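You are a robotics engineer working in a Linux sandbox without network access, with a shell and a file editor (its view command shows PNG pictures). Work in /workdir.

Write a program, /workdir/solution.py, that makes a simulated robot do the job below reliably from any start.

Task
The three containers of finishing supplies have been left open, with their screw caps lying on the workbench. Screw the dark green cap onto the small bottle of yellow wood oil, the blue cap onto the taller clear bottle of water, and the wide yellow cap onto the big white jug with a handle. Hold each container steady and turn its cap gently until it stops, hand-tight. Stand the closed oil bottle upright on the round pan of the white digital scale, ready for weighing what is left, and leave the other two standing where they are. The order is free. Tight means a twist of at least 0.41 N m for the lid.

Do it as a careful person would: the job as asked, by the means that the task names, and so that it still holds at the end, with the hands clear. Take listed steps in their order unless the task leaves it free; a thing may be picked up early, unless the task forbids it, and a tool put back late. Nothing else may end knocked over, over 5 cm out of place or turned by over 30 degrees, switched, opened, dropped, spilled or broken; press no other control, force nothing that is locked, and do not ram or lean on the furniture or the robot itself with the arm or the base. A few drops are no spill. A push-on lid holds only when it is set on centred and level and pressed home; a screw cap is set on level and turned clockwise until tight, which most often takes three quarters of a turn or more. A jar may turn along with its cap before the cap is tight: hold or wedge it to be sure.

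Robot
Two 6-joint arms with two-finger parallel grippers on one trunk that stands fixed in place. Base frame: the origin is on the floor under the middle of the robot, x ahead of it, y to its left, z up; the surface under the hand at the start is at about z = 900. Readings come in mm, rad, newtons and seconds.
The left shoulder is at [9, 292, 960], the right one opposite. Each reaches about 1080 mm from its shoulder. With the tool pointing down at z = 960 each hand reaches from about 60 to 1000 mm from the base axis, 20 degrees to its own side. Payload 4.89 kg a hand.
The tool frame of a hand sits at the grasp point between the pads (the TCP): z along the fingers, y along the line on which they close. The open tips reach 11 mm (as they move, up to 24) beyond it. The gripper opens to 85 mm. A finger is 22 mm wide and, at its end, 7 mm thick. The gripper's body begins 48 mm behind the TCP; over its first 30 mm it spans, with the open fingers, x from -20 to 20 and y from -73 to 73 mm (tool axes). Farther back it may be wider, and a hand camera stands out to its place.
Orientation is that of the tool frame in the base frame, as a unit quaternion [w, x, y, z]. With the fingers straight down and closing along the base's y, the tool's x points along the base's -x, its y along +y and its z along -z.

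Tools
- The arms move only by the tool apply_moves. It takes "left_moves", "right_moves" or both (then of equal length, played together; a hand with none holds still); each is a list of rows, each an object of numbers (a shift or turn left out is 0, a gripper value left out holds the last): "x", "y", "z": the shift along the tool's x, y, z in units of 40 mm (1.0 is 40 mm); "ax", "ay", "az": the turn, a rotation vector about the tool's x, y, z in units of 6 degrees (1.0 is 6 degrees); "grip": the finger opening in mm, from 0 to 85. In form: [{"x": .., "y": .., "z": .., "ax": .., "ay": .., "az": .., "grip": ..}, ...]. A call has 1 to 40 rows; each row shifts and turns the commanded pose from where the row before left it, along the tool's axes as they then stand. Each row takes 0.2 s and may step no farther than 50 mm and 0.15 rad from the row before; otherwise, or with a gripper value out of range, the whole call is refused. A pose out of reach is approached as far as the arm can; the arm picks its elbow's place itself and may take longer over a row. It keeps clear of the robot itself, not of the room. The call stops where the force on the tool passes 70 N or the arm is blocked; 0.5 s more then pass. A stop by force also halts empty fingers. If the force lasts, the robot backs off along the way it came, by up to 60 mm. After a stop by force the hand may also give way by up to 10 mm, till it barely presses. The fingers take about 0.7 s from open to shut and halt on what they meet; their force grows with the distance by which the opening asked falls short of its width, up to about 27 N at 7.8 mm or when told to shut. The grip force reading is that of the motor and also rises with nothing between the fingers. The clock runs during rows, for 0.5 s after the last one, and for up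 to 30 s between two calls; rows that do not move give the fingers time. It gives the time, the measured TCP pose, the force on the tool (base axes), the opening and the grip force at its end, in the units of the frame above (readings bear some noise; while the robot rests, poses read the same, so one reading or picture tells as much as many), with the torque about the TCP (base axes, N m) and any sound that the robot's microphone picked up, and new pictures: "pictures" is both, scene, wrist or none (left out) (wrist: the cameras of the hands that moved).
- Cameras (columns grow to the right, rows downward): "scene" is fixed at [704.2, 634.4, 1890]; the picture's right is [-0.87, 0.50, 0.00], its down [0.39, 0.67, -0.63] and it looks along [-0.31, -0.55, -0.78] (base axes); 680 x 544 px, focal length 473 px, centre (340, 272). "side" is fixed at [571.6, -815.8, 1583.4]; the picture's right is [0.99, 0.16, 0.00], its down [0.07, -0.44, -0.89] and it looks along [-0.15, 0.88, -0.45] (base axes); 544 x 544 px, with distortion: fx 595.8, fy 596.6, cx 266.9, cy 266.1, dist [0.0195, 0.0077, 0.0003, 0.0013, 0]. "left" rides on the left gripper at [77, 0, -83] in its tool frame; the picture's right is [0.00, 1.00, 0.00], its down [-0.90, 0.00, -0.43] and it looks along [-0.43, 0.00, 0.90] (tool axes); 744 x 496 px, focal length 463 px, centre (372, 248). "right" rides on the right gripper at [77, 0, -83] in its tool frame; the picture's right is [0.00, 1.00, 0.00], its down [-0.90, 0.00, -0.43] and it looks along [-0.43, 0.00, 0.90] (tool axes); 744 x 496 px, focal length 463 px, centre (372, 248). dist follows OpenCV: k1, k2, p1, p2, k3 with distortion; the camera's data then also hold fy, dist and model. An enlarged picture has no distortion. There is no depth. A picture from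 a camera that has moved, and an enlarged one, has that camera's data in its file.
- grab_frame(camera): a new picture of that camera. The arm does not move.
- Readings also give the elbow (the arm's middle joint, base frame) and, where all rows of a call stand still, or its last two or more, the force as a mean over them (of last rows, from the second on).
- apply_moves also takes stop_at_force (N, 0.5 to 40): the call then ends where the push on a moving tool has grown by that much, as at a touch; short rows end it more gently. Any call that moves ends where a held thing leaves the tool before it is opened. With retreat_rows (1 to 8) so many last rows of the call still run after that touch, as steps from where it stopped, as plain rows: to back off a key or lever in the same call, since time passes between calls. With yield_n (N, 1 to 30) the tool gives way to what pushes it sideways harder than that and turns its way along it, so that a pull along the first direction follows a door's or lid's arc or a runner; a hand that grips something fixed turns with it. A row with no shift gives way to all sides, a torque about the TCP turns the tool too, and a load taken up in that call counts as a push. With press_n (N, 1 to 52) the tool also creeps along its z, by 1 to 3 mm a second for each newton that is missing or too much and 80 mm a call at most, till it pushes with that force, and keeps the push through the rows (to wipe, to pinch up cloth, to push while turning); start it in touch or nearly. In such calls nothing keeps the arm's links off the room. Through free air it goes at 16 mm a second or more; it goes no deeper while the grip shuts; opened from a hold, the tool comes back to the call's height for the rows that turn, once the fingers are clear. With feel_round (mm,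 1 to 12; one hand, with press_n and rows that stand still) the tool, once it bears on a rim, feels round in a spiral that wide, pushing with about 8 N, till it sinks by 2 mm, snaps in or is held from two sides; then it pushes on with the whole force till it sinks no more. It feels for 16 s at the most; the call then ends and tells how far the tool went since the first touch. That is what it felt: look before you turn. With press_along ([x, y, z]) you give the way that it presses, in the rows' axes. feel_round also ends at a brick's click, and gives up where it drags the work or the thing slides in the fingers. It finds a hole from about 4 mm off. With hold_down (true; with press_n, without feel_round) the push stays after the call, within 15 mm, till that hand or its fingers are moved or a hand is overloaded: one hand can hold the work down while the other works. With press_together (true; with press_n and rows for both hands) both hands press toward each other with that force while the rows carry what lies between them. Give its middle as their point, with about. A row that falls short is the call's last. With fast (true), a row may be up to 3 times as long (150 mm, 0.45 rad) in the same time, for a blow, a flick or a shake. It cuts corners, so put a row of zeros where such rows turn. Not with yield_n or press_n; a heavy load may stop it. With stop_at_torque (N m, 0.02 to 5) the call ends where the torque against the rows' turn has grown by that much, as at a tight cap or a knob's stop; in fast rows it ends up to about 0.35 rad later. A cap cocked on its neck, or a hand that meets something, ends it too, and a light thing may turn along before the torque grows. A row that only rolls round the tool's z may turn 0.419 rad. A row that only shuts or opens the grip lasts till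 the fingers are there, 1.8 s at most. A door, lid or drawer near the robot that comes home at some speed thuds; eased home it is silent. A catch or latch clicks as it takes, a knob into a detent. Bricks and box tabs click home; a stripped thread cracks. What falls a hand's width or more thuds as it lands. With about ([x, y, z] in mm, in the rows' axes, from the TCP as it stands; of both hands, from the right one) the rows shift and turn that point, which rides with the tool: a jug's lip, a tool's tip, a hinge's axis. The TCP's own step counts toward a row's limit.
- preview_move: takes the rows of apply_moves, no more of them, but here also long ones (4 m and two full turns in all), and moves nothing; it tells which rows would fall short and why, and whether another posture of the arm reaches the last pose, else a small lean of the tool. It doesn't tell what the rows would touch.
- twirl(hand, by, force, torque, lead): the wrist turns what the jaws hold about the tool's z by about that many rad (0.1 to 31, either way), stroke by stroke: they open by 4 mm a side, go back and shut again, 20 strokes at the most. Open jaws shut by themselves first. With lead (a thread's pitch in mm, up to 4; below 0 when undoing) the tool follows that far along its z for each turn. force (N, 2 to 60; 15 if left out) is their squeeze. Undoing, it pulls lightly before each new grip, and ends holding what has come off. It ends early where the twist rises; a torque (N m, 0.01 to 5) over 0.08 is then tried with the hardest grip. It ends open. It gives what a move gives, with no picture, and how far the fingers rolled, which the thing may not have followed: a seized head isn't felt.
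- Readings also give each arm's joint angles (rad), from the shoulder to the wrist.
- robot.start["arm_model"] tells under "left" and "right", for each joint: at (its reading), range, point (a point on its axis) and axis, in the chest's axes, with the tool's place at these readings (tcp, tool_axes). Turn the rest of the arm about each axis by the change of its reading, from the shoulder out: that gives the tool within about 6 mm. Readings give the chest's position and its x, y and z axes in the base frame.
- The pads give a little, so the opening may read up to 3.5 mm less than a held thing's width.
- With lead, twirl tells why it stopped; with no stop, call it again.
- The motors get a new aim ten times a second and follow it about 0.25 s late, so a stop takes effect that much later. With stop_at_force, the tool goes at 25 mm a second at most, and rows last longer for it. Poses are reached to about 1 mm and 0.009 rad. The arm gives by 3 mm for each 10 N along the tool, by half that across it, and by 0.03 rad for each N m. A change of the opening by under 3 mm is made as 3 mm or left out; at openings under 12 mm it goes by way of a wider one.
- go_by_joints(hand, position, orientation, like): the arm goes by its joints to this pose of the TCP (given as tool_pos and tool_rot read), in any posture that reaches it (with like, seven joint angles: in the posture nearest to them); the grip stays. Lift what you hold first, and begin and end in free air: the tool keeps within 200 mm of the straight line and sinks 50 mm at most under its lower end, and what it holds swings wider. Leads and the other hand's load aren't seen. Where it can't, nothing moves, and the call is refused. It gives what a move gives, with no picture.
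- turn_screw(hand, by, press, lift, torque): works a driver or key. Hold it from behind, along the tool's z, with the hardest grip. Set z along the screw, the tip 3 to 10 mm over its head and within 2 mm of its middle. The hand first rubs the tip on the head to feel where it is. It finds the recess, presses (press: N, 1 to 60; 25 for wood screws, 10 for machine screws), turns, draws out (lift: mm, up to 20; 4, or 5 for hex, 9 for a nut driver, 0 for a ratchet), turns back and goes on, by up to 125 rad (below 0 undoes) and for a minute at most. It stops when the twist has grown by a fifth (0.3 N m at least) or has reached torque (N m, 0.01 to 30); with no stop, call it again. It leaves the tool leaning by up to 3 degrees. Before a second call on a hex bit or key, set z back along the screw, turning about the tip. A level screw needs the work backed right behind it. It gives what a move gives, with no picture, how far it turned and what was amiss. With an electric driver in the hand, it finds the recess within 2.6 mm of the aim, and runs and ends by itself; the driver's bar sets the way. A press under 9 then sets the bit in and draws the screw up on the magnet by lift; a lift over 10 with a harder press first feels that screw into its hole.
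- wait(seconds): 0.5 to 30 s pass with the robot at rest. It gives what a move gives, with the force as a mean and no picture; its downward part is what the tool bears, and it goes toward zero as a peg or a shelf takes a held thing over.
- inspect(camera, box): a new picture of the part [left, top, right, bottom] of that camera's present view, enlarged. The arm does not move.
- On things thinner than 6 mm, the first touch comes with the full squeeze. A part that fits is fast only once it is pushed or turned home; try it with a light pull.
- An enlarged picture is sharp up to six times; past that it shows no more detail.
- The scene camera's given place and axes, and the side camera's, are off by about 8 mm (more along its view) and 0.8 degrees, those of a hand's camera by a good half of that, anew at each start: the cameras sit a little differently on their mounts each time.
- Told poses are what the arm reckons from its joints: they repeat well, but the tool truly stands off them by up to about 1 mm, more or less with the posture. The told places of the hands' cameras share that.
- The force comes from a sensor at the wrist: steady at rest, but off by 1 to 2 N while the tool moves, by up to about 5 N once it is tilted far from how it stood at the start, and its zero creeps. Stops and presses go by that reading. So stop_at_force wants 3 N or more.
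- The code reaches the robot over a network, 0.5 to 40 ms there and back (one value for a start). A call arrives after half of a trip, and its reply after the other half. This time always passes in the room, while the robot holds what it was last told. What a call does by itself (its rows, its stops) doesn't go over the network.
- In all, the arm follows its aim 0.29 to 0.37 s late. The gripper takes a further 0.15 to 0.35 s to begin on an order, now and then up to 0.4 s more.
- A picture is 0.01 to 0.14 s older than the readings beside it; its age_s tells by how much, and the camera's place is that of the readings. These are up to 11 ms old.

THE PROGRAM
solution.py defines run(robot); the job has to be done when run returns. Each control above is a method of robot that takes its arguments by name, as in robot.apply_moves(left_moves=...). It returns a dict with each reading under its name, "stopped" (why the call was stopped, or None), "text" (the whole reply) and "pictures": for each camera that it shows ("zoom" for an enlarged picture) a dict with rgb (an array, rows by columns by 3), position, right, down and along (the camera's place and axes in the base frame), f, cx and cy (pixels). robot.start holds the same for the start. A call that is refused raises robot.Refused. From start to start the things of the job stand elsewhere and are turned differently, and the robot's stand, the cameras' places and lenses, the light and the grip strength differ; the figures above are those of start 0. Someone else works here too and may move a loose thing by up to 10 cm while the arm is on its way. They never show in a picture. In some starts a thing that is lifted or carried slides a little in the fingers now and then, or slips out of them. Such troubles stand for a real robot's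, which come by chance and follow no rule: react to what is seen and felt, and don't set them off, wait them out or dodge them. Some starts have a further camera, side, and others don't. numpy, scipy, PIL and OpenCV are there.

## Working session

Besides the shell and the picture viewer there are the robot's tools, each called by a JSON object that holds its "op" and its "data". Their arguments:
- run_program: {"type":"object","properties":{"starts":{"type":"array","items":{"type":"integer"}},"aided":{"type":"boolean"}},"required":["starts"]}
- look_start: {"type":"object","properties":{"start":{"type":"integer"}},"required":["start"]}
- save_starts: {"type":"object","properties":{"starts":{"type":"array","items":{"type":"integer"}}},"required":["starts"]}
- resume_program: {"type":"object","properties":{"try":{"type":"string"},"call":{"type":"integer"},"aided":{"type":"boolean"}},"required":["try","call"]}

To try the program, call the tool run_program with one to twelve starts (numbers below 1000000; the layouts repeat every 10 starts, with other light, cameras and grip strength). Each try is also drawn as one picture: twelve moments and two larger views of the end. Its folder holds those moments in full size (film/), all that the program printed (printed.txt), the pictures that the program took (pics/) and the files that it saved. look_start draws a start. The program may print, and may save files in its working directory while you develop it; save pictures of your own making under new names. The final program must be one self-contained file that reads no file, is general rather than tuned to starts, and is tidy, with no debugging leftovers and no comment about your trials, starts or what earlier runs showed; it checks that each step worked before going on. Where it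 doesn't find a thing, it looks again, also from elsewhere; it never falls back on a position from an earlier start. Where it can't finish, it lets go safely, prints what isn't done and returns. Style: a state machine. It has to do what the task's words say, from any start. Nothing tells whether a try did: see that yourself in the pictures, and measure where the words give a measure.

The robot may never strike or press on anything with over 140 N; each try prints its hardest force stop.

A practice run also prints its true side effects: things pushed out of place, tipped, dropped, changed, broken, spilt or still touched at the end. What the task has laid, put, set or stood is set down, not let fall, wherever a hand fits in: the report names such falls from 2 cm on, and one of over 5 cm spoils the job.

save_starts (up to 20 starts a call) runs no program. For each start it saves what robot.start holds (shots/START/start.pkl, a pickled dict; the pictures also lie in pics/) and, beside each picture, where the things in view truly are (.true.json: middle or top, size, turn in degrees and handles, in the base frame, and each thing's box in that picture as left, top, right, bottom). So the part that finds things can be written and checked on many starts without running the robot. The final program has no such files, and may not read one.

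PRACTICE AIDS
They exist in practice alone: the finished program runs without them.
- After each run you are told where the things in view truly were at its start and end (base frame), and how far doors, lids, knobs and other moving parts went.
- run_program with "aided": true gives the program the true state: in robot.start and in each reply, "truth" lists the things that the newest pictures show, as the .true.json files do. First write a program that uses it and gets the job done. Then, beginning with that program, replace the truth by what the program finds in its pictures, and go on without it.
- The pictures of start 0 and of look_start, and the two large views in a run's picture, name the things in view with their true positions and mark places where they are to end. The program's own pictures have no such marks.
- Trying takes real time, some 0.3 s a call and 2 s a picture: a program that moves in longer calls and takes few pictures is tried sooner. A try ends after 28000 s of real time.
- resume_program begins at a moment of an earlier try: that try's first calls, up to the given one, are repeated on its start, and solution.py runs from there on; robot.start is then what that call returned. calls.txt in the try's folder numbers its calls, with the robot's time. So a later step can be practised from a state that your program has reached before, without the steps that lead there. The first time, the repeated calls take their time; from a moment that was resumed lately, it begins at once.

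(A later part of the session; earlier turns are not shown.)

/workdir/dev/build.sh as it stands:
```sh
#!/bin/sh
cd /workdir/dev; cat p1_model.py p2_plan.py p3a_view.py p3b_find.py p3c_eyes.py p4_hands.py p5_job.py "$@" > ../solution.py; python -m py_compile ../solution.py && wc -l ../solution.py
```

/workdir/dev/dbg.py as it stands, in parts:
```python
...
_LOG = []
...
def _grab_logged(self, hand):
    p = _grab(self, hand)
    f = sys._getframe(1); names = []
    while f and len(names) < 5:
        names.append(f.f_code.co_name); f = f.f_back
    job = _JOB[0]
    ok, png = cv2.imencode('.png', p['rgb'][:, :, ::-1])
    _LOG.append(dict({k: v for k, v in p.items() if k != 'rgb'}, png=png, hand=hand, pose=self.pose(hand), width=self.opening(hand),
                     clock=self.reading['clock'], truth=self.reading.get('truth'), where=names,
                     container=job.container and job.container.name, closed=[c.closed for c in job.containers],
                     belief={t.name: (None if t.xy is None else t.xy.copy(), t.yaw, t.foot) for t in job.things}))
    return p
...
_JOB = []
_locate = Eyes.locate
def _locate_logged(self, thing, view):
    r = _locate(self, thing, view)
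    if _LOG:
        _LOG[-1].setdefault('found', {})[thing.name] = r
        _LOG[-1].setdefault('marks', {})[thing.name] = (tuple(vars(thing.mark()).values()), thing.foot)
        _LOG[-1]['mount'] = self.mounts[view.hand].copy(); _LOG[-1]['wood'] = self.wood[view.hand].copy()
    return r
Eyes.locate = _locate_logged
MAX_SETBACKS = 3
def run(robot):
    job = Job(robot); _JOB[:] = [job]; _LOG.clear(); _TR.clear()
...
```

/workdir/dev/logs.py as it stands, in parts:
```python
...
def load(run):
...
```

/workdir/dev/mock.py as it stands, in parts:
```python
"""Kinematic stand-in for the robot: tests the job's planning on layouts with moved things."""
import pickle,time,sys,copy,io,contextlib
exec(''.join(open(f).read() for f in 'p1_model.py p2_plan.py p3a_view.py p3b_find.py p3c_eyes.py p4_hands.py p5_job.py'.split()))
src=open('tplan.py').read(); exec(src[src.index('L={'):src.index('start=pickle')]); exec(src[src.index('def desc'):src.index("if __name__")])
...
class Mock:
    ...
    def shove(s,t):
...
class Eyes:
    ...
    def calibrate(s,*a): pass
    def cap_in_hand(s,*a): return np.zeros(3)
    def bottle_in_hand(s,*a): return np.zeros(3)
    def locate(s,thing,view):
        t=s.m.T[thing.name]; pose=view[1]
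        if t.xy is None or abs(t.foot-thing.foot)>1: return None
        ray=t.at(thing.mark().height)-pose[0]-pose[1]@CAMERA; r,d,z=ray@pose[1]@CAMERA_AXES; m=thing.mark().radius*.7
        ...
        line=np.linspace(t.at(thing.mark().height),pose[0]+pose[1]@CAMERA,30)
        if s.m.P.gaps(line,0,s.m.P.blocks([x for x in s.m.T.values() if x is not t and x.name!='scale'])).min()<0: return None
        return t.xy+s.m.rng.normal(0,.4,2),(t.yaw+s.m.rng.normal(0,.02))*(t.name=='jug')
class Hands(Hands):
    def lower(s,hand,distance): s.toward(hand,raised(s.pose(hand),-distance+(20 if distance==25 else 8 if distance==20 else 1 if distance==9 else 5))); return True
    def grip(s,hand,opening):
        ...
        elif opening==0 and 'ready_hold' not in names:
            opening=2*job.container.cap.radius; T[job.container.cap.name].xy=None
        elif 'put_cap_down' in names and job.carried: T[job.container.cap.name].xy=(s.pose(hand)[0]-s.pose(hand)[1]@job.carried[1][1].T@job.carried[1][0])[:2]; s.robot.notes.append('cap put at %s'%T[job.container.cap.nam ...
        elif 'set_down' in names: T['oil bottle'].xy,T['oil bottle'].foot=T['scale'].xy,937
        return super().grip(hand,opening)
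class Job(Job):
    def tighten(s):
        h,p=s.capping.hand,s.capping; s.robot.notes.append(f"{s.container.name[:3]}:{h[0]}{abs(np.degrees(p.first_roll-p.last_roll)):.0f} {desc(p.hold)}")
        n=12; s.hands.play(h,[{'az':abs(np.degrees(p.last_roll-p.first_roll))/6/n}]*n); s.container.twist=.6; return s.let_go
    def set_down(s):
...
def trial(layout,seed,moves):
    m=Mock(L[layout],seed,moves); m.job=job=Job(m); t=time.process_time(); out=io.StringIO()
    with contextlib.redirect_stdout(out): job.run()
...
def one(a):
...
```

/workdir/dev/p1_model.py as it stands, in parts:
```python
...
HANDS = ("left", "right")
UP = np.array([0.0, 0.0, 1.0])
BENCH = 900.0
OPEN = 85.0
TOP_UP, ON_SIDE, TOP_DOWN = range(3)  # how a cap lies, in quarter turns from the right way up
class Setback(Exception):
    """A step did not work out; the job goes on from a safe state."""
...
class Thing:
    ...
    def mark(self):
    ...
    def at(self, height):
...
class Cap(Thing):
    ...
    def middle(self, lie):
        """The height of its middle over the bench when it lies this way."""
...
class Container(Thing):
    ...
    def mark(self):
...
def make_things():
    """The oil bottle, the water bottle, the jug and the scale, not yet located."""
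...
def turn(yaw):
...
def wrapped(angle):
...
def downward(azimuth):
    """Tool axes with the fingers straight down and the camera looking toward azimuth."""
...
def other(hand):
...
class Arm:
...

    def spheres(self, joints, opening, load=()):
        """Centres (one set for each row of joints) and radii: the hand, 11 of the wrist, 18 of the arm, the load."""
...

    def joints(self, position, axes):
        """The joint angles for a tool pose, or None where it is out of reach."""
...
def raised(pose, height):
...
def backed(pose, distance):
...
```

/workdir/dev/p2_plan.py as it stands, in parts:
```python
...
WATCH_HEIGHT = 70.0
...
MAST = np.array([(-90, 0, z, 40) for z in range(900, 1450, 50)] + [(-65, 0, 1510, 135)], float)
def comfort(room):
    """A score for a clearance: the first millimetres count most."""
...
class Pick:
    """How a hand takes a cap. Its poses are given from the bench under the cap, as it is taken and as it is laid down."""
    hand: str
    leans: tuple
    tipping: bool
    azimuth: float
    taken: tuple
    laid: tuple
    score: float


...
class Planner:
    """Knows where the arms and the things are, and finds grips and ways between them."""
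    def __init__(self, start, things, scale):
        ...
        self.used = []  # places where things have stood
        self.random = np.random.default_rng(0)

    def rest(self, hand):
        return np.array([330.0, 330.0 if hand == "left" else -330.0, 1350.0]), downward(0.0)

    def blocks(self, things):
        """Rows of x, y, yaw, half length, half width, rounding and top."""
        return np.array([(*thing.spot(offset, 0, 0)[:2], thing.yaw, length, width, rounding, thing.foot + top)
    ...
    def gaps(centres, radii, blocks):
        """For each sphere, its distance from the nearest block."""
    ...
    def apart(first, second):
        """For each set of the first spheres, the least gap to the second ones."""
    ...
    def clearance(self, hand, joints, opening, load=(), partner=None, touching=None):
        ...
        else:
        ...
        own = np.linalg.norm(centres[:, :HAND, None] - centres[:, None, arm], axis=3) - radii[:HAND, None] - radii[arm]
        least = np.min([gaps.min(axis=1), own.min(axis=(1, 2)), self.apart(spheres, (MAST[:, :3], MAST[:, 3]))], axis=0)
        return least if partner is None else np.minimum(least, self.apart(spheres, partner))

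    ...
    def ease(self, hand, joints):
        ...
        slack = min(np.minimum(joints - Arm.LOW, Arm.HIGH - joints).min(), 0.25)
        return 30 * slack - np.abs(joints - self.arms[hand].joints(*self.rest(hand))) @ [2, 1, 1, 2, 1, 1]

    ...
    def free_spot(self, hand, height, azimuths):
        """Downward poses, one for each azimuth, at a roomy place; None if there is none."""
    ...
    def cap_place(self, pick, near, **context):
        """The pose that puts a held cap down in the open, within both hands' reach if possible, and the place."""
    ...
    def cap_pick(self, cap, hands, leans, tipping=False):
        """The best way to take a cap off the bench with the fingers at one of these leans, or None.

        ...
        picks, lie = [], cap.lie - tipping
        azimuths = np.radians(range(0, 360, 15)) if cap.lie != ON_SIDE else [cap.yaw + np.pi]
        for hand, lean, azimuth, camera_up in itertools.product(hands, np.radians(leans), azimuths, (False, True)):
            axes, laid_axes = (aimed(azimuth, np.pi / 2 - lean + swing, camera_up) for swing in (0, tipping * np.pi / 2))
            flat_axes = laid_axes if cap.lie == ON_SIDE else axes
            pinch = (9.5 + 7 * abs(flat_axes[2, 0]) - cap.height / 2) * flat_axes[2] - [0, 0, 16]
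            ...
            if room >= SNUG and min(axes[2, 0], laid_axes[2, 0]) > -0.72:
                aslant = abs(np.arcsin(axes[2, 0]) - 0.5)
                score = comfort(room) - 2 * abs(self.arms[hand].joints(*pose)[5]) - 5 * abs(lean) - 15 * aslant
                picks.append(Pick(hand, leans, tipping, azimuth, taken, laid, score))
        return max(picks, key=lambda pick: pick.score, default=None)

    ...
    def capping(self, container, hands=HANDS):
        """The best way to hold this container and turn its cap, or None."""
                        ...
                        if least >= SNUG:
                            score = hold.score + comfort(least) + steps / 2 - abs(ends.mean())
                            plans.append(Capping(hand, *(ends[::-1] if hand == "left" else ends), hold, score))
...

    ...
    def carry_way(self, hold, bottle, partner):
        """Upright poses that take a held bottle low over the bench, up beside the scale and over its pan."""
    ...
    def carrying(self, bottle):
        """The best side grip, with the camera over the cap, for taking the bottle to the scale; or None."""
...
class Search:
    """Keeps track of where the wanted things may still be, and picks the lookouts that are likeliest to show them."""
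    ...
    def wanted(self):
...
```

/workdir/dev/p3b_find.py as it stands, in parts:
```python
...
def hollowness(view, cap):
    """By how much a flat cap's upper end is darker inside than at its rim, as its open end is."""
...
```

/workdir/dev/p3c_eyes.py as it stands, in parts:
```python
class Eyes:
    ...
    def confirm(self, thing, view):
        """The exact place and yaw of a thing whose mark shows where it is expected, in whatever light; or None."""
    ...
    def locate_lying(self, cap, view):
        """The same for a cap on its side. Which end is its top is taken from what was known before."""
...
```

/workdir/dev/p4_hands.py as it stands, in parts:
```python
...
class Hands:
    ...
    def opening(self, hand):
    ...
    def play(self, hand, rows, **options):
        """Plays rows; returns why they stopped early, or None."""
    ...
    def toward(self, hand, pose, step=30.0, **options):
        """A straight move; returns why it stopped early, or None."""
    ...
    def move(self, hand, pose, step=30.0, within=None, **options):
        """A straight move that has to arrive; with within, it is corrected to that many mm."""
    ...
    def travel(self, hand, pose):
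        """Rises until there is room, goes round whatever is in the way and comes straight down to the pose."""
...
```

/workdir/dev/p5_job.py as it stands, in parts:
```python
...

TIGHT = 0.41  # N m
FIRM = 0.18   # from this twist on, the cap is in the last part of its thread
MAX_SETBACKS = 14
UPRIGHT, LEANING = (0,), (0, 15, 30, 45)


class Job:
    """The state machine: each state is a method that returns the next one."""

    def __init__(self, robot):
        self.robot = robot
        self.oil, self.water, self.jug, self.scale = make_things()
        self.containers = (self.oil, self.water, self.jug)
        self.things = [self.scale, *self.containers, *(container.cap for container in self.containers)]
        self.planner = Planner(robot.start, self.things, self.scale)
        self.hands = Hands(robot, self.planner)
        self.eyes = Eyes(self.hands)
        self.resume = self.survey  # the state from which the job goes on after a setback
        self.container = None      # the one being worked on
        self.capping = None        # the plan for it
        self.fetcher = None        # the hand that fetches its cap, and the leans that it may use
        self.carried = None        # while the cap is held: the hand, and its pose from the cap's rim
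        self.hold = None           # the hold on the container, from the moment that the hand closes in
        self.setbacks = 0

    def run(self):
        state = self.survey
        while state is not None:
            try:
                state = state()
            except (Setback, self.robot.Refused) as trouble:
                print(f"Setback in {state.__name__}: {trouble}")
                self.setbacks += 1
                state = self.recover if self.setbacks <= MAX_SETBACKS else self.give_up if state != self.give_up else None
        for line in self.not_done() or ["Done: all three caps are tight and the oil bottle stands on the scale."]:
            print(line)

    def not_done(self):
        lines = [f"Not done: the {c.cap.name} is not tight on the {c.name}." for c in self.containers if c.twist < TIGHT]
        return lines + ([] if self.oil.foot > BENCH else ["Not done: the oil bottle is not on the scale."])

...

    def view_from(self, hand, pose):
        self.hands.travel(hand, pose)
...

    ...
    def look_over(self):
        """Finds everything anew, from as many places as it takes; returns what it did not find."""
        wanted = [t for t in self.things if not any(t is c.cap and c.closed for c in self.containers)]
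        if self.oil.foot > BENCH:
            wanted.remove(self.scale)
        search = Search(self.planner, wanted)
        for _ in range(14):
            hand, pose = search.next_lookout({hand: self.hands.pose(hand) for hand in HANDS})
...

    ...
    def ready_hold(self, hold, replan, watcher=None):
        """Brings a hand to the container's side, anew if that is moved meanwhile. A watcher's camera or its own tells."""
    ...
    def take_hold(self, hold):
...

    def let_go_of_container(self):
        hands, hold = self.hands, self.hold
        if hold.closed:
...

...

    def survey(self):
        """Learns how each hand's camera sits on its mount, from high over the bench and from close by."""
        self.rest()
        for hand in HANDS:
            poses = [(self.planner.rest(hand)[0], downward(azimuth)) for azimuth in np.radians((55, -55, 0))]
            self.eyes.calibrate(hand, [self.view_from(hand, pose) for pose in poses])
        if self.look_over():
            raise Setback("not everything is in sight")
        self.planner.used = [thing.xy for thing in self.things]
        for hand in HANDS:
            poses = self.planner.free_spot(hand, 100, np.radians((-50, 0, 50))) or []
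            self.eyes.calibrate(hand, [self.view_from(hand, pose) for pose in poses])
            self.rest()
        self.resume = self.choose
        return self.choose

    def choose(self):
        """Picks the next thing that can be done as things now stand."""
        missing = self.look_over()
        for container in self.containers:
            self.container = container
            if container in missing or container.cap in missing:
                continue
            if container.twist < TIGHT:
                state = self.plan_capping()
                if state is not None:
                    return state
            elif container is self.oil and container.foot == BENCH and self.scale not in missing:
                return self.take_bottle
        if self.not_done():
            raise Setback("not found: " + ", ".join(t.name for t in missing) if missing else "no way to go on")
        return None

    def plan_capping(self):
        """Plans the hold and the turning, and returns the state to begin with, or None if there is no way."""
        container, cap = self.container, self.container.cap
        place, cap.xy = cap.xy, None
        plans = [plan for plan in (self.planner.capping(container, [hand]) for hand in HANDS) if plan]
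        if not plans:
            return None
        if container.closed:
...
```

```bash
cd /workdir/dev; cat > edit.py <<'E'
def sub(f,*pairs):
    s=open(f).read()
    for a,b in zip(pairs[::2],pairs[1::2]):
        assert s.count(a)==1,(f,s.count(a),a)
        s=s.replace(a,b)
    open(f,'w').write(s)
def between(f,a,b,new):
    s=open(f).read(); i=s.index(a); j=s.index(b,i) if b else len(s)
    open(f,'w').write(s[:i]+new+s[j:])
E
python - <<'E'
from edit import *
sub('p2_plan.py',
'''        azimuths = np.radians(range(0, 360, 15)) if cap.lie != ON_SIDE else [cap.yaw + np.pi]
        for hand, lean, azimuth, camera_up in itertools.product(hands, np.radians(leans), azimuths, (False, True)):
''','''        azimuths = np.radians(range(0, 360, 15)) if cap.lie != ON_SIDE else [cap.yaw + np.pi]
        leans = np.union1d(leans, np.negative(leans)) if lie == cap.lie == ON_SIDE else leans
        for hand, lean, azimuth, camera_up in itertools.product(hands, np.radians(leans), azimuths, (False, True)):
''',
'Pick(hand, leans, tipping, azimuth, taken, laid, score)','Pick(hand, azimuth, taken, laid, lie, score)',
'''    leans: tuple
    tipping: bool
    azimuth: float
    taken: tuple
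    laid: tuple
''','''    azimuth: float
    taken: tuple
    laid: tuple
    lie: int  # how the cap then lies
''')
f='p5_job.py'
between(f,'TIGHT = 0.41','    def view_from','''TIGHT = 0.41  # N m
FIRM = 0.18   # from this twist on, the cap is in the last part of its thread
MAX_SETBACKS = 16
MAX_PLANS = 40
UPRIGHT, LEANING, TIPPING = (0,), (0, 15, 30, 45), (30, 45, 60)  # leans of the fingers, in degrees


class Job:
    """The state machine: each state is a method that returns the next one."""

    def __init__(self, robot):
        self.robot = robot
        self.oil, self.water, self.jug, self.scale = make_things()
        self.containers = (self.oil, self.water, self.jug)
        self.things = [self.scale, *self.containers, *(container.cap for container in self.containers)]
        self.planner = Planner(robot.start, self.things, self.scale)
        self.hands = Hands(robot, self.planner)
        self.eyes = Eyes(self.hands)
        self.resume = self.survey  # the state from which the job goes on after a setback
        self.container = None      # the one being worked on
        self.capping = None        # the plan for it; None while its cap is only being moved or turned over
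        self.pick = None           # how its cap is taken
        self.cap_held = False
        self.at_neck = False       # whether the turning hand is down at the container's neck
        self.hold = None           # the hold on the container, from the moment that the hand closes in
        self.lifted = False        # whether the oil bottle is off the bench
        self.setbacks = self.plans = 0

    def run(self):
        state = self.survey
        while state is not None:
            try:
                state = state()
            except (Setback, self.robot.Refused) as trouble:
                print(f"Setback in {state.__name__}: {trouble}")
                self.setbacks += 1
                state = None if state == self.give_up else self.recover if self.setbacks < MAX_SETBACKS + 3 else self.give_up
        for line in self.not_done() or ["Done: all three caps are tight and the oil bottle stands on the scale."]:
            print(line)

    def oil_placed(self):
        return self.oil.foot > BENCH and np.linalg.norm(self.oil.xy - self.scale.xy) < 25

    def not_done(self):
        lines = [f"Not done: the {c.cap.name} is not tight on the {c.name}." for c in self.containers if c.twist < TIGHT]
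        return lines + ([] if self.oil_placed() else ["Not done: the oil bottle does not stand on the scale's pan."])

    # ---- looking

    def update(self, thing, view, close=False):
        """Finds a thing in a view; returns how far it is from where it was thought to be, or None."""
        fallen = isinstance(thing, Cap) and thing.fallen
        on_side = fallen and thing.lie == ON_SIDE
        found = close and not on_side and self.eyes.confirm(thing, view) or self.eyes.locate(thing, view)
        if found and on_side:
            thing.lie = TOP_UP
        elif not found and fallen:
            found = self.eyes.locate_lying(thing, view)
            thing.lie = ON_SIDE if found else thing.lie
        if not found:
            return None
        shift = np.inf if thing.xy is None else np.linalg.norm(found[0] - thing.xy) + 60 * abs(wrapped(found[1] - thing.yaw))
        thing.xy, thing.yaw = found
        return shift

    def look_at(self, hand, thing, view=None):
        """A close look at a thing that should be in view; returns how far it has moved."""
        shift = self.update(thing, view or self.eyes.view(hand), close=True)
        if shift is None:
            raise Setback(f"the {thing.name} is not to be seen")
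        return shift

''')
sub(f,'''        wanted = [t for t in self.things if not any(t is c.cap and c.closed for c in self.containers)]
        if self.oil.foot > BENCH:
            wanted.remove(self.scale)
        search = Search(self.planner, wanted)
''','''        search = Search(self.planner, [t for t in self.things if not any(t is c.cap and c.closed for c in self.containers)])
''',
'''    def let_go_of_container(self):
''','''    def let_go_of_cap(self):
        """Leaves the cap on the neck, or takes it up again if it has not gone on."""
        hands, hand = self.hands, self.capping.hand
        if not self.cap_held:
            hands.grip(hand, 2 * self.container.cap.radius + 14)
        self.at_neck = False
        hands.move(hand, raised(hands.pose(hand), WATCH_HEIGHT), step=15)

    def let_go_of_container(self):
''')
between(f,'    def survey(self):',None,'''    def survey(self):
        """Learns how each hand's camera sits on its mount, from high over the bench and from close by."""
        self.rest()
        for hand in HANDS:
            poses = [(self.planner.rest(hand)[0], downward(azimuth)) for azimuth in np.radians((55, -55, 0))]
            self.eyes.calibrate(hand, [self.view_from(hand, pose) for pose in poses])
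        missing = self.look_over()
        if any(thing.xy is None for thing in (self.scale, *self.containers)):
            raise Setback("not found: " + ", ".join(thing.name for thing in missing))
        self.planner.used = [thing.xy for thing in self.things if thing.xy is not None]
        for hand in HANDS:
            poses = self.planner.free_spot(hand, 100, np.radians((-50, 0, 50))) or []
            self.eyes.calibrate(hand, [self.view_from(hand, pose) for pose in poses])
            self.rest()
        self.resume = self.choose
        return self.choose

    def choose(self):
        """Looks the bench over, and picks the next thing that can be done as things now stand."""
        if self.setbacks >= MAX_SETBACKS or self.plans >= MAX_PLANS:
            return None
        missing = self.look_over()
        for container in self.containers:
            self.container = container
            if container in missing or container.cap in missing:
                continue
            if container.twist < TIGHT:
                state = self.plan_capping()
                if state is not None:
                    return state
            elif container is self.oil and not self.oil_placed() and self.scale not in missing:
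                self.plans += 1
                if self.planner.carrying(container):
                    return self.take_bottle
        for container in set(missing) & set(self.containers):
            self.think_again(container)
        if self.not_done():
            raise Setback("not found: " + ", ".join(t.name for t in missing) if missing else "no way to go on")
        return None

    def think_again(self, container):
        """A container that isn't found may look otherwise than was thought: open or closed, on or off the scale."""
        if container.twist < TIGHT:
            container.closed, container.cap.fallen = not container.closed, True
        elif container is self.oil:
            container.foot = BENCH if container.foot > BENCH else BENCH + self.scale.height

    def plan_capping(self):
        """Plans the hold and the turning, and returns the state to begin with, or None if there is no way."""
        container, cap, planner = self.container, self.container.cap, self.planner
        self.plans += 1
        place, cap.xy = cap.xy, None
        plans = [plan for plan in (planner.capping(container, [hand]) for hand in HANDS) if plan]
        cap.xy = None if container.closed else place
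        if not plans or self.plans > MAX_PLANS:
            return None
        if container.closed:
            self.capping = max(plans, key=lambda plan: plan.score)
            return self.steady_container
        direct = [(plan, planner.cap_pick(cap, [plan.hand], UPRIGHT)) for plan in plans if cap.lie == TOP_UP]
        self.capping, self.pick = max((pair for pair in direct if pair[1]), default=(None, None),
                                      key=lambda pair: pair[0].score + pair[1].score)
        if cap.lie != TOP_UP:
            self.pick = planner.cap_pick(cap, HANDS, TIPPING, tipping=True)
        self.pick = self.pick or planner.cap_pick(cap, HANDS, LEANING)
        return self.pick and self.fetch_cap

    def plan_anew(self):
        self.rest()
        return self.plan_capping() or self.choose

    def fetch_cap(self):
        """Takes the cap off the bench, looking at it twice on the way in."""
        hands, hand, cap = self.hands, self.pick.hand, self.container.cap
        (offset, axes), lie = self.pick.taken, cap.lie
        hands.grip(hand, 2 * cap.radius + 18)
        hands.travel(hand, backed((cap.at(0) + offset, axes), 75))
        view = self.eyes.view(hand)
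        shift = self.look_at(hand, cap, view)
        if self.capping and cap.lie == TOP_UP and hollowness(view, cap) > 0.2:
            cap.lie = TOP_DOWN
        if shift > 7 or cap.lie != lie:
            return self.plan_anew
        hands.move(hand, backed((cap.at(0) + offset, axes), cap.height + 12), step=15, stop_at_force=6)
        if self.look_at(hand, cap) > 7 or cap.lie != lie:
            return self.plan_anew
        hands.move(hand, (cap.at(0) + offset, axes), step=5, stop_at_force=6, within=0.9)
        if abs(hands.grip(hand, 0) - 2 * cap.radius) > 4:
            hands.grip(hand, 2 * cap.radius + 18)
            raise Setback(f"the fingers missed the {cap.name}")
        self.cap_held, cap.xy = True, None
        hands.load[hand] = [(*axes.T @ (cap.middle(lie) * UP - offset), cap.radius + 2)]
        hands.move(hand, backed(hands.pose(hand), 75), step=15)
        return self.steady_container if self.capping else self.put_cap_down

    def put_cap_down(self):
        """Lays the cap down in the open, tipped by a quarter turn if that is what it was taken for."""
        hands, hand, cap = self.hands, self.pick.hand, self.container.cap
        context = dict(hands.context(hand), opening=2 * cap.radius + 18, load=())
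        place = self.planner.cap_place(self.pick, hands.pose(hand)[0][:2], **context)
        if place is None:
            raise Setback(f"no place to put the {cap.name} down")
        pose, xy, yaw = place
        hands.travel(hand, raised(pose, 14))
        self.check_cap_held()
        hands.lower(hand, 15)
        hands.grip(hand, 2 * cap.radius + 18)
        self.cap_held, hands.load[hand] = False, []
        cap.xy, cap.yaw, cap.lie = xy, yaw, self.pick.lie
        hands.move(hand, backed(pose, 80), step=15)
        self.rest()
        return self.choose

    def check_cap_held(self):
        cap = self.container.cap
        if abs(self.hands.opening(self.pick.hand) - 2 * cap.radius) > 4:
            raise Setback(f"the {cap.name} has slipped out")

    def steady_container(self):
        def replan():
            plan = self.planner.capping(self.container, [hand])
            self.capping = plan or self.capping
            return plan and plan.hold

        hand = self.capping.hand
        self.take_hold(self.ready_hold(self.capping.hold, replan, hand))
        return self.set_cap if self.cap_held else self.tighten

    def over_neck(self, height=0.0):
        pose = self.planner.over_neck(self.capping.hand, self.container, self.capping.first_roll, height)
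        if pose is None:
            raise Setback(f"the neck of the {self.container.name} is out of reach")
        return pose

    def set_cap(self):
        """Lowers the cap over the neck, feeling for it where the cap meets the rim, and lets it sit."""
        hands, hand, container = self.hands, self.capping.hand, self.container
        cap = container.cap
        position, axes = self.over_neck(WATCH_HEIGHT)
        hands.travel(hand, (position - 20 * axes[:, 0], axes))
        if self.look_at(hand, container) > 8:
            raise Setback(f"the {container.name} was pushed aside")
        self.check_cap_held()
        seat = self.over_neck()
        hands.move(hand, raised(seat, cap.depth + 25), step=12)
        self.at_neck = True
        hands.move(hand, raised(seat, cap.depth + 9), step=8, stop_at_force=6)
        if not hands.lower(hand, cap.depth + 20):
            raise Setback(f"the {cap.name} did not meet the neck")
        seated = max(seat[0][2] + 1.5, hands.pose(hand)[0][2] - 0.7 * cap.depth)
        for reach in (5, 8, None):
            self.check_cap_held()
            if hands.pose(hand)[0][2] < seated:
                break
            if reach is None:
                raise Setback(f"the {cap.name} does not go over the neck")
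            hands.play(hand, [{}] * 5, press_n=8, feel_round=reach)
        hands.grip(hand, 2 * cap.radius + 14)
        container.closed, self.cap_held, hands.load[hand] = True, False, []
        hands.move(hand, raised(hands.pose(hand), 28), step=10)
        return self.tighten

    def tighten(self):
        """Centres the fingers on the cap and turns it stroke by stroke, at last in small steps, up to its stop."""
        hands, hand, container, plan = self.hands, self.capping.hand, self.container, self.capping
        cap = container.cap
        if abs(hands.opening(hand) - 2 * cap.radius - 14) > 3:
            hands.grip(hand, 2 * cap.radius + 14)
        hands.travel(hand, self.over_neck(28))
        self.at_neck = True
        if self.look_at(hand, container) > 8:
            raise Setback(f"the {cap.name} does not sit on the neck")
        start = self.over_neck()
        hands.move(hand, start, step=7, stop_at_force=6, within=0.9)
        firm_turn, peak = 0.0, 0.0
        for _ in range(20):
            zero = hands.twist(hand)
            if abs(hands.grip(hand, 0) - 2 * cap.radius) > 4:
                raise Setback(f"the fingers lost the {cap.name}")
            while (left := np.degrees(plan.last_roll - hands.joints(hand)[5]) * np.sign(plan.last_roll - plan.first_roll)) > 2:
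                if peak < FIRM:
                    count = 1 + int(left / 7)
                    stopped = hands.play(hand, [{"az": float(left / count / 6)}] * count, press_n=6, stop_at_torque=FIRM)
                    peak = FIRM if stopped else hands.twist(hand) - zero
                    continue
                step = 2.4 if peak < 0.7 * cap.stop_twist else 1.5
                hands.play(hand, [{"az": step / 6}], press_n=3)
                twist = hands.twist(hand) - zero
                peak = max(peak, twist)
                firm_turn += step if twist > FIRM else 0.0
                if twist > cap.stop_twist or firm_turn > 45:
                    container.twist = peak
                    return self.let_go
            start = np.array([*start[0][:2], hands.pose(hand)[0][2] + 0.5]), start[1]
            hands.grip(hand, 2 * cap.radius + 14)
            hands.toward(hand, raised(hands.pose(hand), 2))
            hands.move(hand, start, within=1.0)
        raise Setback(f"the {cap.name} does not get tight")

    def let_go(self):
        self.let_go_of_cap()
        self.let_go_of_container()
        self.look_at(self.capping.hand, self.container)
        print(f"The {self.container.cap.name} is on the {self.container.name}, at {self.container.twist:.2f} N m.")
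        self.rest()
        return self.choose

    def take_bottle(self):
        self.take_hold(self.ready_hold(self.planner.carrying(self.oil), lambda: self.planner.carrying(self.oil)))
        return self.carry_bottle

    def bottle_held(self):
        return abs(self.hands.opening(self.hold.hand) - self.hold.closed) < 6

    def carry_bottle(self):
        """Carries the bottle low to the scale, feels for the bench there to know where its foot is, and lifts it over."""
        hands, hand = self.hands, self.hold.hand
        way = self.planner.carry_way(self.hold, self.oil, hands.context(hand)["partner"])
        if way is None:
            raise Setback("no free way to the scale")
        *low, beside, over = way[1]
        self.lifted = True
        for pose in low:
            hands.move(hand, pose, step=20)
        if not self.bottle_held() or not hands.lower(hand, self.oil.foot - BENCH + 30):
            raise Setback("the oil bottle has slipped out")
        slid = hands.pose(hand)[0][2] - (self.hold.pose[0][2] - self.oil.foot + BENCH)
        hands.move(hand, raised(beside, slid), step=20)
        if (self.update(self.scale, self.eyes.view(hand)) or 0) > 12:
            raise Setback("the scale has moved")
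        hands.move(hand, raised(over, slid), step=20)
        return self.set_down

    def set_down(self):
        if not self.bottle_held() or not self.hands.lower(self.hold.hand, 22):
            raise Setback("the oil bottle did not meet the pan")
        self.leave_bottle()
        self.rest()
        return self.choose

    def leave_bottle(self):
        """Lets go of the oil bottle, and reckons from the hand's pose where it stands."""
        position, axes = self.hands.pose(self.hold.hand)
        self.oil.xy = (position + axes @ self.hold.pose[1].T @ (self.oil.at(0) - self.hold.pose[0]))[:2]
        self.oil.foot = BENCH + self.scale.height * (np.linalg.norm(self.oil.xy - self.scale.xy) < self.scale.radius)
        self.lifted = False
        self.let_go_of_container()

    def recover(self):
        """Puts down and lets go of whatever is held, and brings the hands clear."""
        hands = self.hands
        if self.cap_held and abs(hands.grip(self.pick.hand, 0) - 2 * self.container.cap.radius) > 4:
            cap, hand = self.container.cap, self.pick.hand
            cap.xy, cap.lie, cap.fallen = hands.pose(hand)[0][:2], TOP_UP, True
            self.cap_held, hands.load[hand] = False, []
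        if self.at_neck:
            self.let_go_of_cap()
        if self.lifted:
            if abs(hands.grip(self.hold.hand, 0) - self.hold.closed) < 6:
                hands.lower(self.hold.hand, 70)
            self.leave_bottle()
        if self.hold:
            self.let_go_of_container()
        if self.cap_held:
            hands.travel(other(self.pick.hand), self.planner.rest(other(self.pick.hand)))
            return self.put_cap_down
        self.rest()
        return self.resume if self.setbacks < MAX_SETBACKS else None

    def give_up(self):
        """Lowers what is still held right where it is, opens the fingers and draws them back."""
        hands = self.hands
        for hand in HANDS:
            if hands.load[hand] or self.lifted and hand == self.hold.hand:
                hands.lower(hand, hands.pose(hand)[0][2] - BENCH)
            hands.grip(hand, OPEN)
            hands.toward(hand, backed(hands.pose(hand), 70), step=10, stop_at_force=6)
        return None


def run(robot):
    Job(robot).run()
''')
sub('dbg.py','''_locate = Eyes.locate
def _locate_logged(self, thing, view):
    r = _locate(self, thing, view)
    if _LOG:
        _LOG[-1].setdefault('found', {})[thing.name] = r
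        _LOG[-1].setdefault('marks', {})[thing.name] = (tuple(vars(thing.mark()).values()), thing.foot)
        _LOG[-1]['mount'] = self.mounts[view.hand].copy(); _LOG[-1]['wood'] = self.wood[view.hand].copy()
    return r
Eyes.locate = _locate_logged
MAX_SETBACKS = 3
''','''_update = Job.update
def _update_logged(self, thing, view, close=False):
    r = _update(self, thing, view, close)
    if _LOG:
        _LOG[-1].setdefault('found', {})[thing.name] = None if r is None else (thing.xy.copy(), thing.yaw, getattr(thing, 'lie', 0))
        _LOG[-1].setdefault('marks', {})[thing.name] = (tuple(vars(thing.mark()).values()), thing.foot)
        _LOG[-1]['mount'] = self.eyes.mounts[view.hand].copy(); _LOG[-1]['wood'] = self.eyes.wood[view.hand].copy()
    return r
Job.update = _update_logged
MAX_SETBACKS = 5
''',"closed=[c.closed for c in job.containers],","closed=[c.closed for c in job.containers], twist=[c.twist for c in job.containers], lies=[(c.cap.lie, c.cap.fallen) for c in job.containers],")
sub('mock.py',"    def cap_in_hand(s,*a): return np.zeros(3)\n    def bottle_in_hand(s,*a): return np.zeros(3)\n",
"    def confirm(s,thing,view): return None\n    def locate_lying(s,thing,view): return s.locate(thing,view,True)\n",
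"    def locate(s,thing,view):\n","    def locate(s,thing,view,lying=False):\n        if (getattr(s.m.T[thing.name],'lie',0)==ON_SIDE)!=lying: return None\n",
"(t.yaw+s.m.rng.normal(0,.02))*(t.name=='jug')","(t.yaw+s.m.rng.normal(0,.02)) if t.name=='jug' else thing.yaw+wrapped(2*(t.yaw-thing.yaw))/2 if lying else thing.yaw",
"(20 if distance==25 else 8 if distance==20 else 1 if distance==9 else 5)","{25:20,22:10,15:1,30:14}.get(distance,11)")
between('mock.py',"        elif 'put_cap_down' in names","        return super().grip","""        elif 'put_cap_down' in names and job.cap_held:
            c=T[job.container.cap.name]; p,R=s.pose(hand); c.xy=(p+R@np.array(s.load[hand][0][:3]))[:2]; a=R@s.robot.axis
            c.lie=int(round(np.arccos(np.clip(a[2],-1,1))/(np.pi/2))); c.yaw=np.arctan2(a[1],a[0]); s.robot.notes.append('cap put at %s lie %d'%(c.xy.round(),c.lie))
        elif 'set_down' in names: T['oil bottle'].xy,T['oil bottle'].foot=T['scale'].xy,937
""")
sub('mock.py',"opening=2*job.container.cap.radius; T[job.container.cap.name].xy=None","""c=T[job.container.cap.name]; opening=2*c.radius
            if 'fetch_cap' in names: s.robot.axis=s.pose(hand)[1].T@turn(c.yaw)@[np.sin(c.lie*np.pi/2),0,np.cos(c.lie*np.pi/2)]; c.xy=None""",
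"class Job(Job):\n","def hollowness(view,cap): return float(MOCK[0].T[cap.name].lie==TOP_DOWN)\nMOCK=[0]; FALL=int(os.environ.get('FALL',0))\nclass Job(Job):\n",
"m.job=job=Job(m);","m.job=job=Job(m); MOCK[0]=m\n    if FALL:\n        c=m.rng.choice([c.cap for c in job.containers]); c.fallen=True; t=m.T[c.name]; t.xy=m.T[m.rng.choice(['oil bottle','water bottle','jug'])].xy; m.shove(t); m.shove(t); t.lie=int(m.rng.integers(1,3)); t.yaw=m.rng.uniform(0,7); m.notes.append(f'moved: fell, lie {t.lie}')\n   ",
"import pickle,time","import os,pickle,time",
"        n=12; s.hands.play","        s.hands.move(h,s.over_neck()); n=12; s.hands.play")
E
export OMP_NUM_THREADS=1 OPENBLAS_NUM_THREADS=1; time python mock.py 0 0 10 v
```

```text
(0, 0, 0) ok cpu 20 calls 347 rows 1530 pics 84 least 11  
       oil:r60 left az-140 dip20 h58 up grip s30 | carry left az180 dip36 h72 up grip s31 | wat:r60 left az-150 dip28 h85 dn grip s26 | jug:r120 left az-50 dip28 h184 dn grip s27
(1, 1, 0) ok cpu 19 calls 361 rows 1682 pics 88 least 11  
       oil:r60 left az-140 dip20 h58 up grip s31 | carry left az-140 dip36 h72 up grip s30 | wat:r60 left az-120 dip20 h105 dn grip s26 | jug:l120 right az70 dip36 h185 dn grip s29
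(2, 2, 0) ok cpu 29 calls 369 rows 1740 pics 89 least 10  
       oil:l60 right az-20 dip36 h72 dn grip s25 | carry left az-150 dip36 h72 up grip s31 | wat:r60 left az-120 dip28 h105 dn grip s27 | jug:r120 left az-90 dip36 h185 dn grip s27
(3, 3, 0) ok cpu 24 calls 422 rows 1901 pics 104 least 10  
       oil:l60 right az100 dip36 h72 dn grip s26 | carry left az100 dip36 h58 up grip s28 | cap put at [429. -44.] lie 0 | wat:l60 right az160 dip28 h85 dn grip s26 | jug:r120 left az-30 dip20 h183 dn grip s27
(4, 4, 0) ok cpu 18 calls 361 rows 1658 pics 88 least 11  
       oil:r60 left az-150 dip20 h58 up grip s31 | carry left az170 dip36 h72 up grip s31 | wat:l60 right az140 dip28 h85 dn grip s27 | jug:r120 left az-110 dip45 h243 dn press s24
(5, 5, 0) ok cpu 22 calls 405 rows 1839 pics 94 least 6  {'steady_container: the right arm did not get through: out of reach': 1}
       cap put at [460. 285.] lie 0 | oil:l60 right az-10 dip36 h72 dn grip s24 | carry left az130 dip36 h72 up grip s29 | wat:r60 left az-130 dip28 h85 dn grip s27 | jug:r90 left az-40 dip35 h240 dn press s22
(6, 6, 0) FAIL cpu 55 calls 794 rows 4236 pics 132 least 11  {'set_cap: the right hand has no room where it has to go': 16}
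       cap put at [730.  72.] lie 0 | cap put at [730.  71.] lie 0 | cap put at [730.  72.] lie 0 | cap put at [730.  71.] lie 0 | cap put at [729.  72.] lie 0 | cap put at [730.  72.] lie 0 | cap put at [729.  72.] lie 0 | cap put at [730.  72.] lie 0 | cap put at [730.  72.] lie 0 | cap put at [729.  72.] lie 0 | cap put at [729.  72.] lie 0 | cap put at [730.  72.] lie 0 | cap put at [730.  72.] lie 0 | cap put at [730.  71.] lie 0 | cap put at [730.  72.] lie 0 | cap put at [730.  71.] lie 0
(7, 7, 0) ok cpu 22 calls 340 rows 1542 pics 84 least 9  
       oil:l60 right az120 dip36 h72 dn grip s27 | carry left az80 dip36 h72 up grip s28 | wat:r60 left az-140 dip28 h85 dn grip s26 | jug:r120 left az-120 dip36 h185 dn grip s28
(8, 8, 0) ok cpu 38 calls 357 rows 1684 pics 87 least 11  
       oil:r60 left az-70 dip36 h72 dn grip s26 | carry left az-70 dip36 h72 up grip s24 | wat:r60 left az-130 dip28 h105 dn grip s27 | jug:r120 left az-110 dip36 h185 dn grip s28
(9, 9, 0) FAIL cpu 43 calls 757 rows 4378 pics 132 least 11  {'set_cap: the right hand has no room where it has to go': 16}
       cap put at [490. 213.] lie 0 | cap put at [490. 213.] lie 0 | cap put at [490. 212.] lie 0 | cap put at [490. 213.] lie 0 | cap put at [489. 213.] lie 0 | cap put at [490. 214.] lie 0 | cap put at [490. 213.] lie 0 | cap put at [490. 213.] lie 0 | cap put at [490. 213.] lie 0 | cap put at [489. 213.] lie 0 | cap put at [489. 214.] lie 0 | cap put at [490. 213.] lie 0 | cap put at [490. 213.] lie 0 | cap put at [490. 213.] lie 0 | cap put at [490. 213.] lie 0 | cap put at [490. 213.] lie 0
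8 of 10
real	2m53.076s
user	4m46.561s
sys	0m4.940s
```

```bash
cd /workdir/dev; python - <<'E'
from edit import *
sub('p5_job.py','''        position, axes = self.over_neck(WATCH_HEIGHT)
        hands.travel(hand, (position - 20 * axes[:, 0], axes))
''','',
'''        self.check_cap_held()
        seat = self.over_neck()
        hands.move(hand, raised(seat, cap.depth + 25), step=12)
''','''        self.check_cap_held()
        seat = self.over_neck()
        hands.travel(hand, raised(seat, cap.depth + 25))
''')
E
cat > d5.py <<'E'
exec(open('mock.py').read().split("if __name__")[0])
_t=Hands.travel
def travel(s,hand,pose):
    try: _t(s,hand,pose)
    except Setback as e:
        print(e,s.joints(hand).round(2),s.pose(hand)[0].round(),ROUTE[0].round(2) if ROUTE[0] is not None else None); raise SystemExit
Hands.travel=travel
ROUTE=[0]; _r=Planner.route
def route(s,*a,**k): ROUTE[0]=_r(s,*a,**k); return ROUTE[0]
Planner.route=route
trial(5,5,0)
E
export OMP_NUM_THREADS=1 OPENBLAS_NUM_THREADS=1; python d5.py
```

```text
Traceback (most recent call last):
  File "/workdir/dev/d5.py", line 1, in <module>
    exec(open('mock.py').read().split("if __name__")[0])
    ~~~~^^^^^^^^^^^^^^^^^^^^^^^^^^^^^^^^^^^^^^^^^^^^^^^^
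  File "<string>", line 4
    src=open('tplan.py').read(); exec(src[src.index('L={'):src.index('start=pickle')]); exec(src[src.index('def desc'):src.index("
                                                                                                                                 ^
SyntaxError: unterminated string literal (detected at line 4)
```

```bash
cd /workdir/dev; sed -i "1s/.*/exec(open('mock.py').read().rsplit('if __name__',1)[0])/" d5.py; export OMP_NUM_THREADS=1 OPENBLAS_NUM_THREADS=1; python d5.py
```

```text
(no output)
```

```bash
cd /workdir/dev; sed -i '$d' d5.py; cat >> d5.py <<'E'
for seed in range(int(sys.argv[1]),int(sys.argv[2])):
    try: print(seed,trial(5,seed,0)[0])
    except SystemExit: pass
E
export OMP_NUM_THREADS=1 OPENBLAS_NUM_THREADS=1; python d5.py 0 4 & python d5.py 4 8; wait
```

```text
(no output)
```

```bash
cd /workdir/dev; sed -i 's/is not None else None)/is not None else None,file=sys.__stdout__)/' d5.py; export OMP_NUM_THREADS=1 OPENBLAS_NUM_THREADS=1; python d5.py 0 1 & python d5.py 5 6; wait
```

```text
the right arm did not get through: out of reach [ 0.23 -0.68  1.74  0.49  1.83  0.02] [  74. -342. 1232.] [[-0.17 -0.39  1.3   0.92  1.57 -0.17]
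 [ 0.32 -0.75  1.83  0.39  1.89  0.06]
 [ 1.13  0.93  0.7   1.97  2.47  1.14]
 [ 1.06  0.99  0.72  2.13  2.44  1.03]]
the right arm did not get through: out of reach [ 0.23 -0.68  1.74  0.49  1.83  0.02] [  74. -342. 1232.] [[-0.17 -0.39  1.3   0.92  1.57 -0.17]
 [ 0.32 -0.75  1.83  0.39  1.89  0.06]
 [ 1.13  0.93  0.7   1.97  2.47  1.14]
 [ 1.06  0.99  0.72  2.14  2.44  1.03]]
```

```bash
cd /workdir/dev; python - <<'E'
from edit import *
sub('p1_model.py','''    def spheres(self, joints, opening, load=()):''','''    def outreach(self, joints):
        """For rows of joint angles, how far the wrist is out from the shoulder's upright axis."""
        _, lift, elbow, pitch, _, _ = np.atleast_2d(joints).T
        return self.UPPER * np.sin(lift) + self.FORE * np.sin(lift + elbow) + self.WRIST * np.cos(lift + elbow - pitch)

    def spheres(self, joints, opening, load=()):''')
sub('p2_plan.py','''        least = np.min([gaps.min(axis=1), own.min(axis=(1, 2)), self.apart(spheres, (MAST[:, :3], MAST[:, 3]))], axis=0)
''','''        least = np.min([gaps.min(axis=1), own.min(axis=(1, 2)), self.apart(spheres, (MAST[:, :3], MAST[:, 3])),
                        self.arms[hand].outreach(joints) - 150], axis=0)
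''',
'''        self.random = np.random.default_rng(0)
''','''        self.random = np.random.default_rng(0)
        self.whim = np.zeros(6)

    def vary(self, amount):
        """Takes a random liking for some postures, so that a plan that keeps failing gives way to another."""
        self.whim = self.random.normal(0, amount, 6)
''',
'''        return 30 * slack - np.abs(''','''        return 30 * slack + joints @ self.whim - np.abs(''',
'''                aslant = abs(np.arcsin(axes[2, 0]) - 0.5)
                score = comfort(room) - 2 * abs(self.arms[hand].joints(*pose)[5]) - 5 * abs(lean) - 15 * aslant
''','''                joints, aslant = self.arms[hand].joints(*pose), abs(np.arcsin(axes[2, 0]) - 0.5)
                score = comfort(room) + joints @ self.whim - 2 * abs(joints[5]) - 5 * abs(lean) - 15 * aslant
''',
'steps / 2 - abs(ends.mean())','steps / 2 - abs(ends.mean() - self.whim[5] / 4)')
sub('p5_job.py','''        self.setbacks = self.plans = 0
''','''        self.setbacks = []
        self.plans = 0
''','''                self.setbacks += 1
                state = None if state == self.give_up else self.recover if self.setbacks < MAX_SETBACKS + 3 else self.give_up
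''','''                self.planner.vary(3 * min(self.setbacks.count(str(trouble)), 3))
                self.setbacks.append(str(trouble))
                if state == self.give_up:
                    break
                state = self.recover if len(self.setbacks) < MAX_SETBACKS + 3 else self.give_up
''','if self.setbacks >= MAX_SETBACKS or','if len(self.setbacks) >= MAX_SETBACKS or',
'return self.resume if self.setbacks < MAX_SETBACKS else None','return self.resume if len(self.setbacks) < MAX_SETBACKS else None',
'''N m.")
        self.rest()''','''N m.")
        self.planner.vary(0)
        self.rest()''')
E
export OMP_NUM_THREADS=1 OPENBLAS_NUM_THREADS=1; time python mock.py 0 0 10; time FALL=1 python mock.py 0 0 10 v; ./build.sh dbg.py
```

```text
10 of 10
(0, 0, 0) FAIL cpu 51 calls 1117 rows 4840 pics 305 least 11  {'fetch_cap: the yellow cap is not to be seen': 16}
       moved yellow cap to [507. -32.] 0 | moved yellow cap to [578. -50.] 0 | moved: fell, lie 1 | oil:r60 left az-140 dip20 h58 up grip s30 | carry left az180 dip36 h72 up grip s31 | wat:r60 left az-150 dip28 h85 dn grip s26
(1, 1, 0) ok cpu 31 calls 578 rows 2601 pics 137 least 2  
       moved blue cap to [405. 136.] 0 | moved blue cap to [443. 188.] 0 | moved: fell, lie 2 | oil:r60 left az-140 dip20 h58 up grip s31 | carry left az-140 dip36 h72 up grip s30 | cap put at [410. 270.] lie 2 | cap put at [470. 299.] lie 1 | cap put at [530. 331.] lie 0 | wat:l60 right az40 dip28 h85 dn grip s23 | jug:l120 right az70 dip36 h185 dn grip s29
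(2, 2, 0) FAIL cpu 29 calls 406 rows 1784 pics 89 least -5 ['toward', 'lower', 'give_up', 'run'] {'put_cap_down: the left hand has no room where it has to go': 19}
       moved yellow cap to [496. 307.] 0 | moved yellow cap to [455. 234.] 0 | moved: fell, lie 2 | oil:l60 right az-20 dip36 h72 dn grip s25 | carry left az-150 dip36 h72 up grip s31 | wat:r60 left az-120 dip28 h105 dn grip s27 | cap put at [530. 223.] lie 1
(3, 3, 0) FAIL cpu 19 calls 317 rows 1292 pics 69 least -25 ['toward', 'give_up', 'run', 'trial'] {'put_cap_down: the left hand has no room where it has to go': 19}
       moved yellow cap to [604. 319.] 0 | moved yellow cap to [657. 359.] 0 | moved: fell, lie 1 | oil:l60 right az100 dip36 h72 dn grip s26 | carry left az100 dip36 h58 up grip s28 | wat:l60 right az160 dip28 h85 dn grip s26
(4, 4, 0) FAIL cpu 20 calls 319 rows 1327 pics 70 least 6  {'put_cap_down: the right hand has no room where it has to go': 19}
       moved yellow cap to [ 561. -425.] 0 | moved yellow cap to [ 660. -435.] 0 | moved: fell, lie 2 | oil:r60 left az-150 dip20 h58 up grip s31 | carry left az170 dip36 h72 up grip s31 | wat:l60 right az140 dip28 h85 dn grip s27
(5, 5, 0) FAIL cpu 130 calls 2756 rows 11647 pics 646 least 6  
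       moved yellow cap to [ 550. -247.] 0 | moved yellow cap to [ 603. -225.] 0 | moved: fell, lie 1 | oil:l60 right az-10 dip36 h72 dn grip s24 | carry left az130 dip36 h72 up grip s29 | wat:r60 left az-130 dip28 h85 dn grip s27 | cap put at [ 670. -194.] lie 1 | cap put at [ 670. -194.] lie 1 | cap put at [ 670. -194.] lie 1 | cap put at [ 670. -194.] lie 1 | cap put at [ 670. -194.] lie 1 | cap put at [ 670. -164.] lie 1 | cap put at [ 670. -165.] lie 1 | cap put at [ 670. -164.] lie 1 | cap put at [ 670. -164.] lie 1 | cap put at [ 670. -164.] lie 1 | cap put at [ 670. -164.] lie 1 | cap put at [ 670. -164.] lie 1 | cap put at [ 670. -164.] lie 1 | cap put at [ 670. -164.] lie 1 | cap put at [ 670. -164.] lie 1 | cap put at [ 670. -164.] lie 1 | cap put at [ 670. -164.] lie 1 | cap put at [ 670. -164.] lie 1 | cap put at [ 670. -164.] lie 1 | cap put at [ 670. -164.] lie 1 | cap put at [ 670. -164.] lie 1 | cap put at [ 670. -164.] lie 1 | cap put at [ 670. -164.] lie 1 | cap put at [ 670. -165.] lie 1 | cap put at [ 670. -164.] lie 1 | cap put at [ 670. -164.] lie 1 | cap put at [ 670. -164.] lie 1 | cap put at [ 670. -164.] lie 1 | cap put at [ 670. -164.] lie 1 | cap put at [ 670. -164.] lie 1 | cap put at [ 670. -164.] lie 1 | cap put at [ 670. -164.] lie 1 | cap put at [ 670. -164.] lie 1 | cap put at [ 670. -164.] lie 1 | cap put at [ 670. -165.] lie 1 | cap put at [ 670. -164.] lie 1 | cap put at [ 670. -164.] lie 1
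(6, 6, 0) FAIL cpu 68 calls 1180 rows 5673 pics 307 least 5  {'fetch_cap: the blue cap is not to be seen': 16}
       moved blue cap to [689. -57.] 0 | moved blue cap to [635.   3.] 0 | moved: fell, lie 2 | oil:r60 left az-140 dip20 h58 up grip s31 | carry left az-150 dip36 h72 up grip s31 | cap put at [700.  72.] lie 1
(7, 7, 0) FAIL cpu 24 calls 371 rows 1532 pics 82 least -3 ['toward', 'lower', 'give_up', 'run'] {'put_cap_down: the right hand has no room where it has to go': 19}
       moved yellow cap to [ 621. -153.] 0 | moved yellow cap to [574. -74.] 0 | moved: fell, lie 1 | oil:l60 right az120 dip36 h72 dn grip s27 | carry left az80 dip36 h72 up grip s28 | wat:r60 left az-140 dip28 h85 dn grip s26 | cap put at [540.  28.] lie 1
(8, 8, 0) FAIL cpu 36 calls 319 rows 1341 pics 69 least -3 ['toward', 'lower', 'give_up', 'run'] {'put_cap_down: the left hand has no room where it has to go': 19}
       moved yellow cap to [515. 155.] 0 | moved yellow cap to [498. 228.] 0 | moved: fell, lie 1 | oil:l60 right az80 dip36 h72 dn grip s25 | carry left az-70 dip36 h72 up grip s24 | wat:r60 left az-130 dip28 h105 dn grip s27
(9, 9, 0) ok cpu 32 calls 585 rows 2706 pics 140 least 2  
       moved blue cap to [ 627. -312.] 0 | moved blue cap to [ 653. -362.] 0 | moved: fell, lie 2 | oil:r60 left az-100 dip36 h72 dn grip s28 | carry left az-120 dip36 h72 up grip s30 | cap put at [700. -92.] lie 2 | cap put at [700. -32.] lie 1 | cap put at [640.  28.] lie 0 | wat:r60 left az-150 dip28 h85 dn grip s27 | jug:r120 left az-100 dip45 h243 dn press s25
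2 of 10
1616 ../solution.py
real	1m58.215s
user	3m33.190s
sys	0m8.385s

real	3m57.547s
user	7m1.646s
sys	0m19.710s
```

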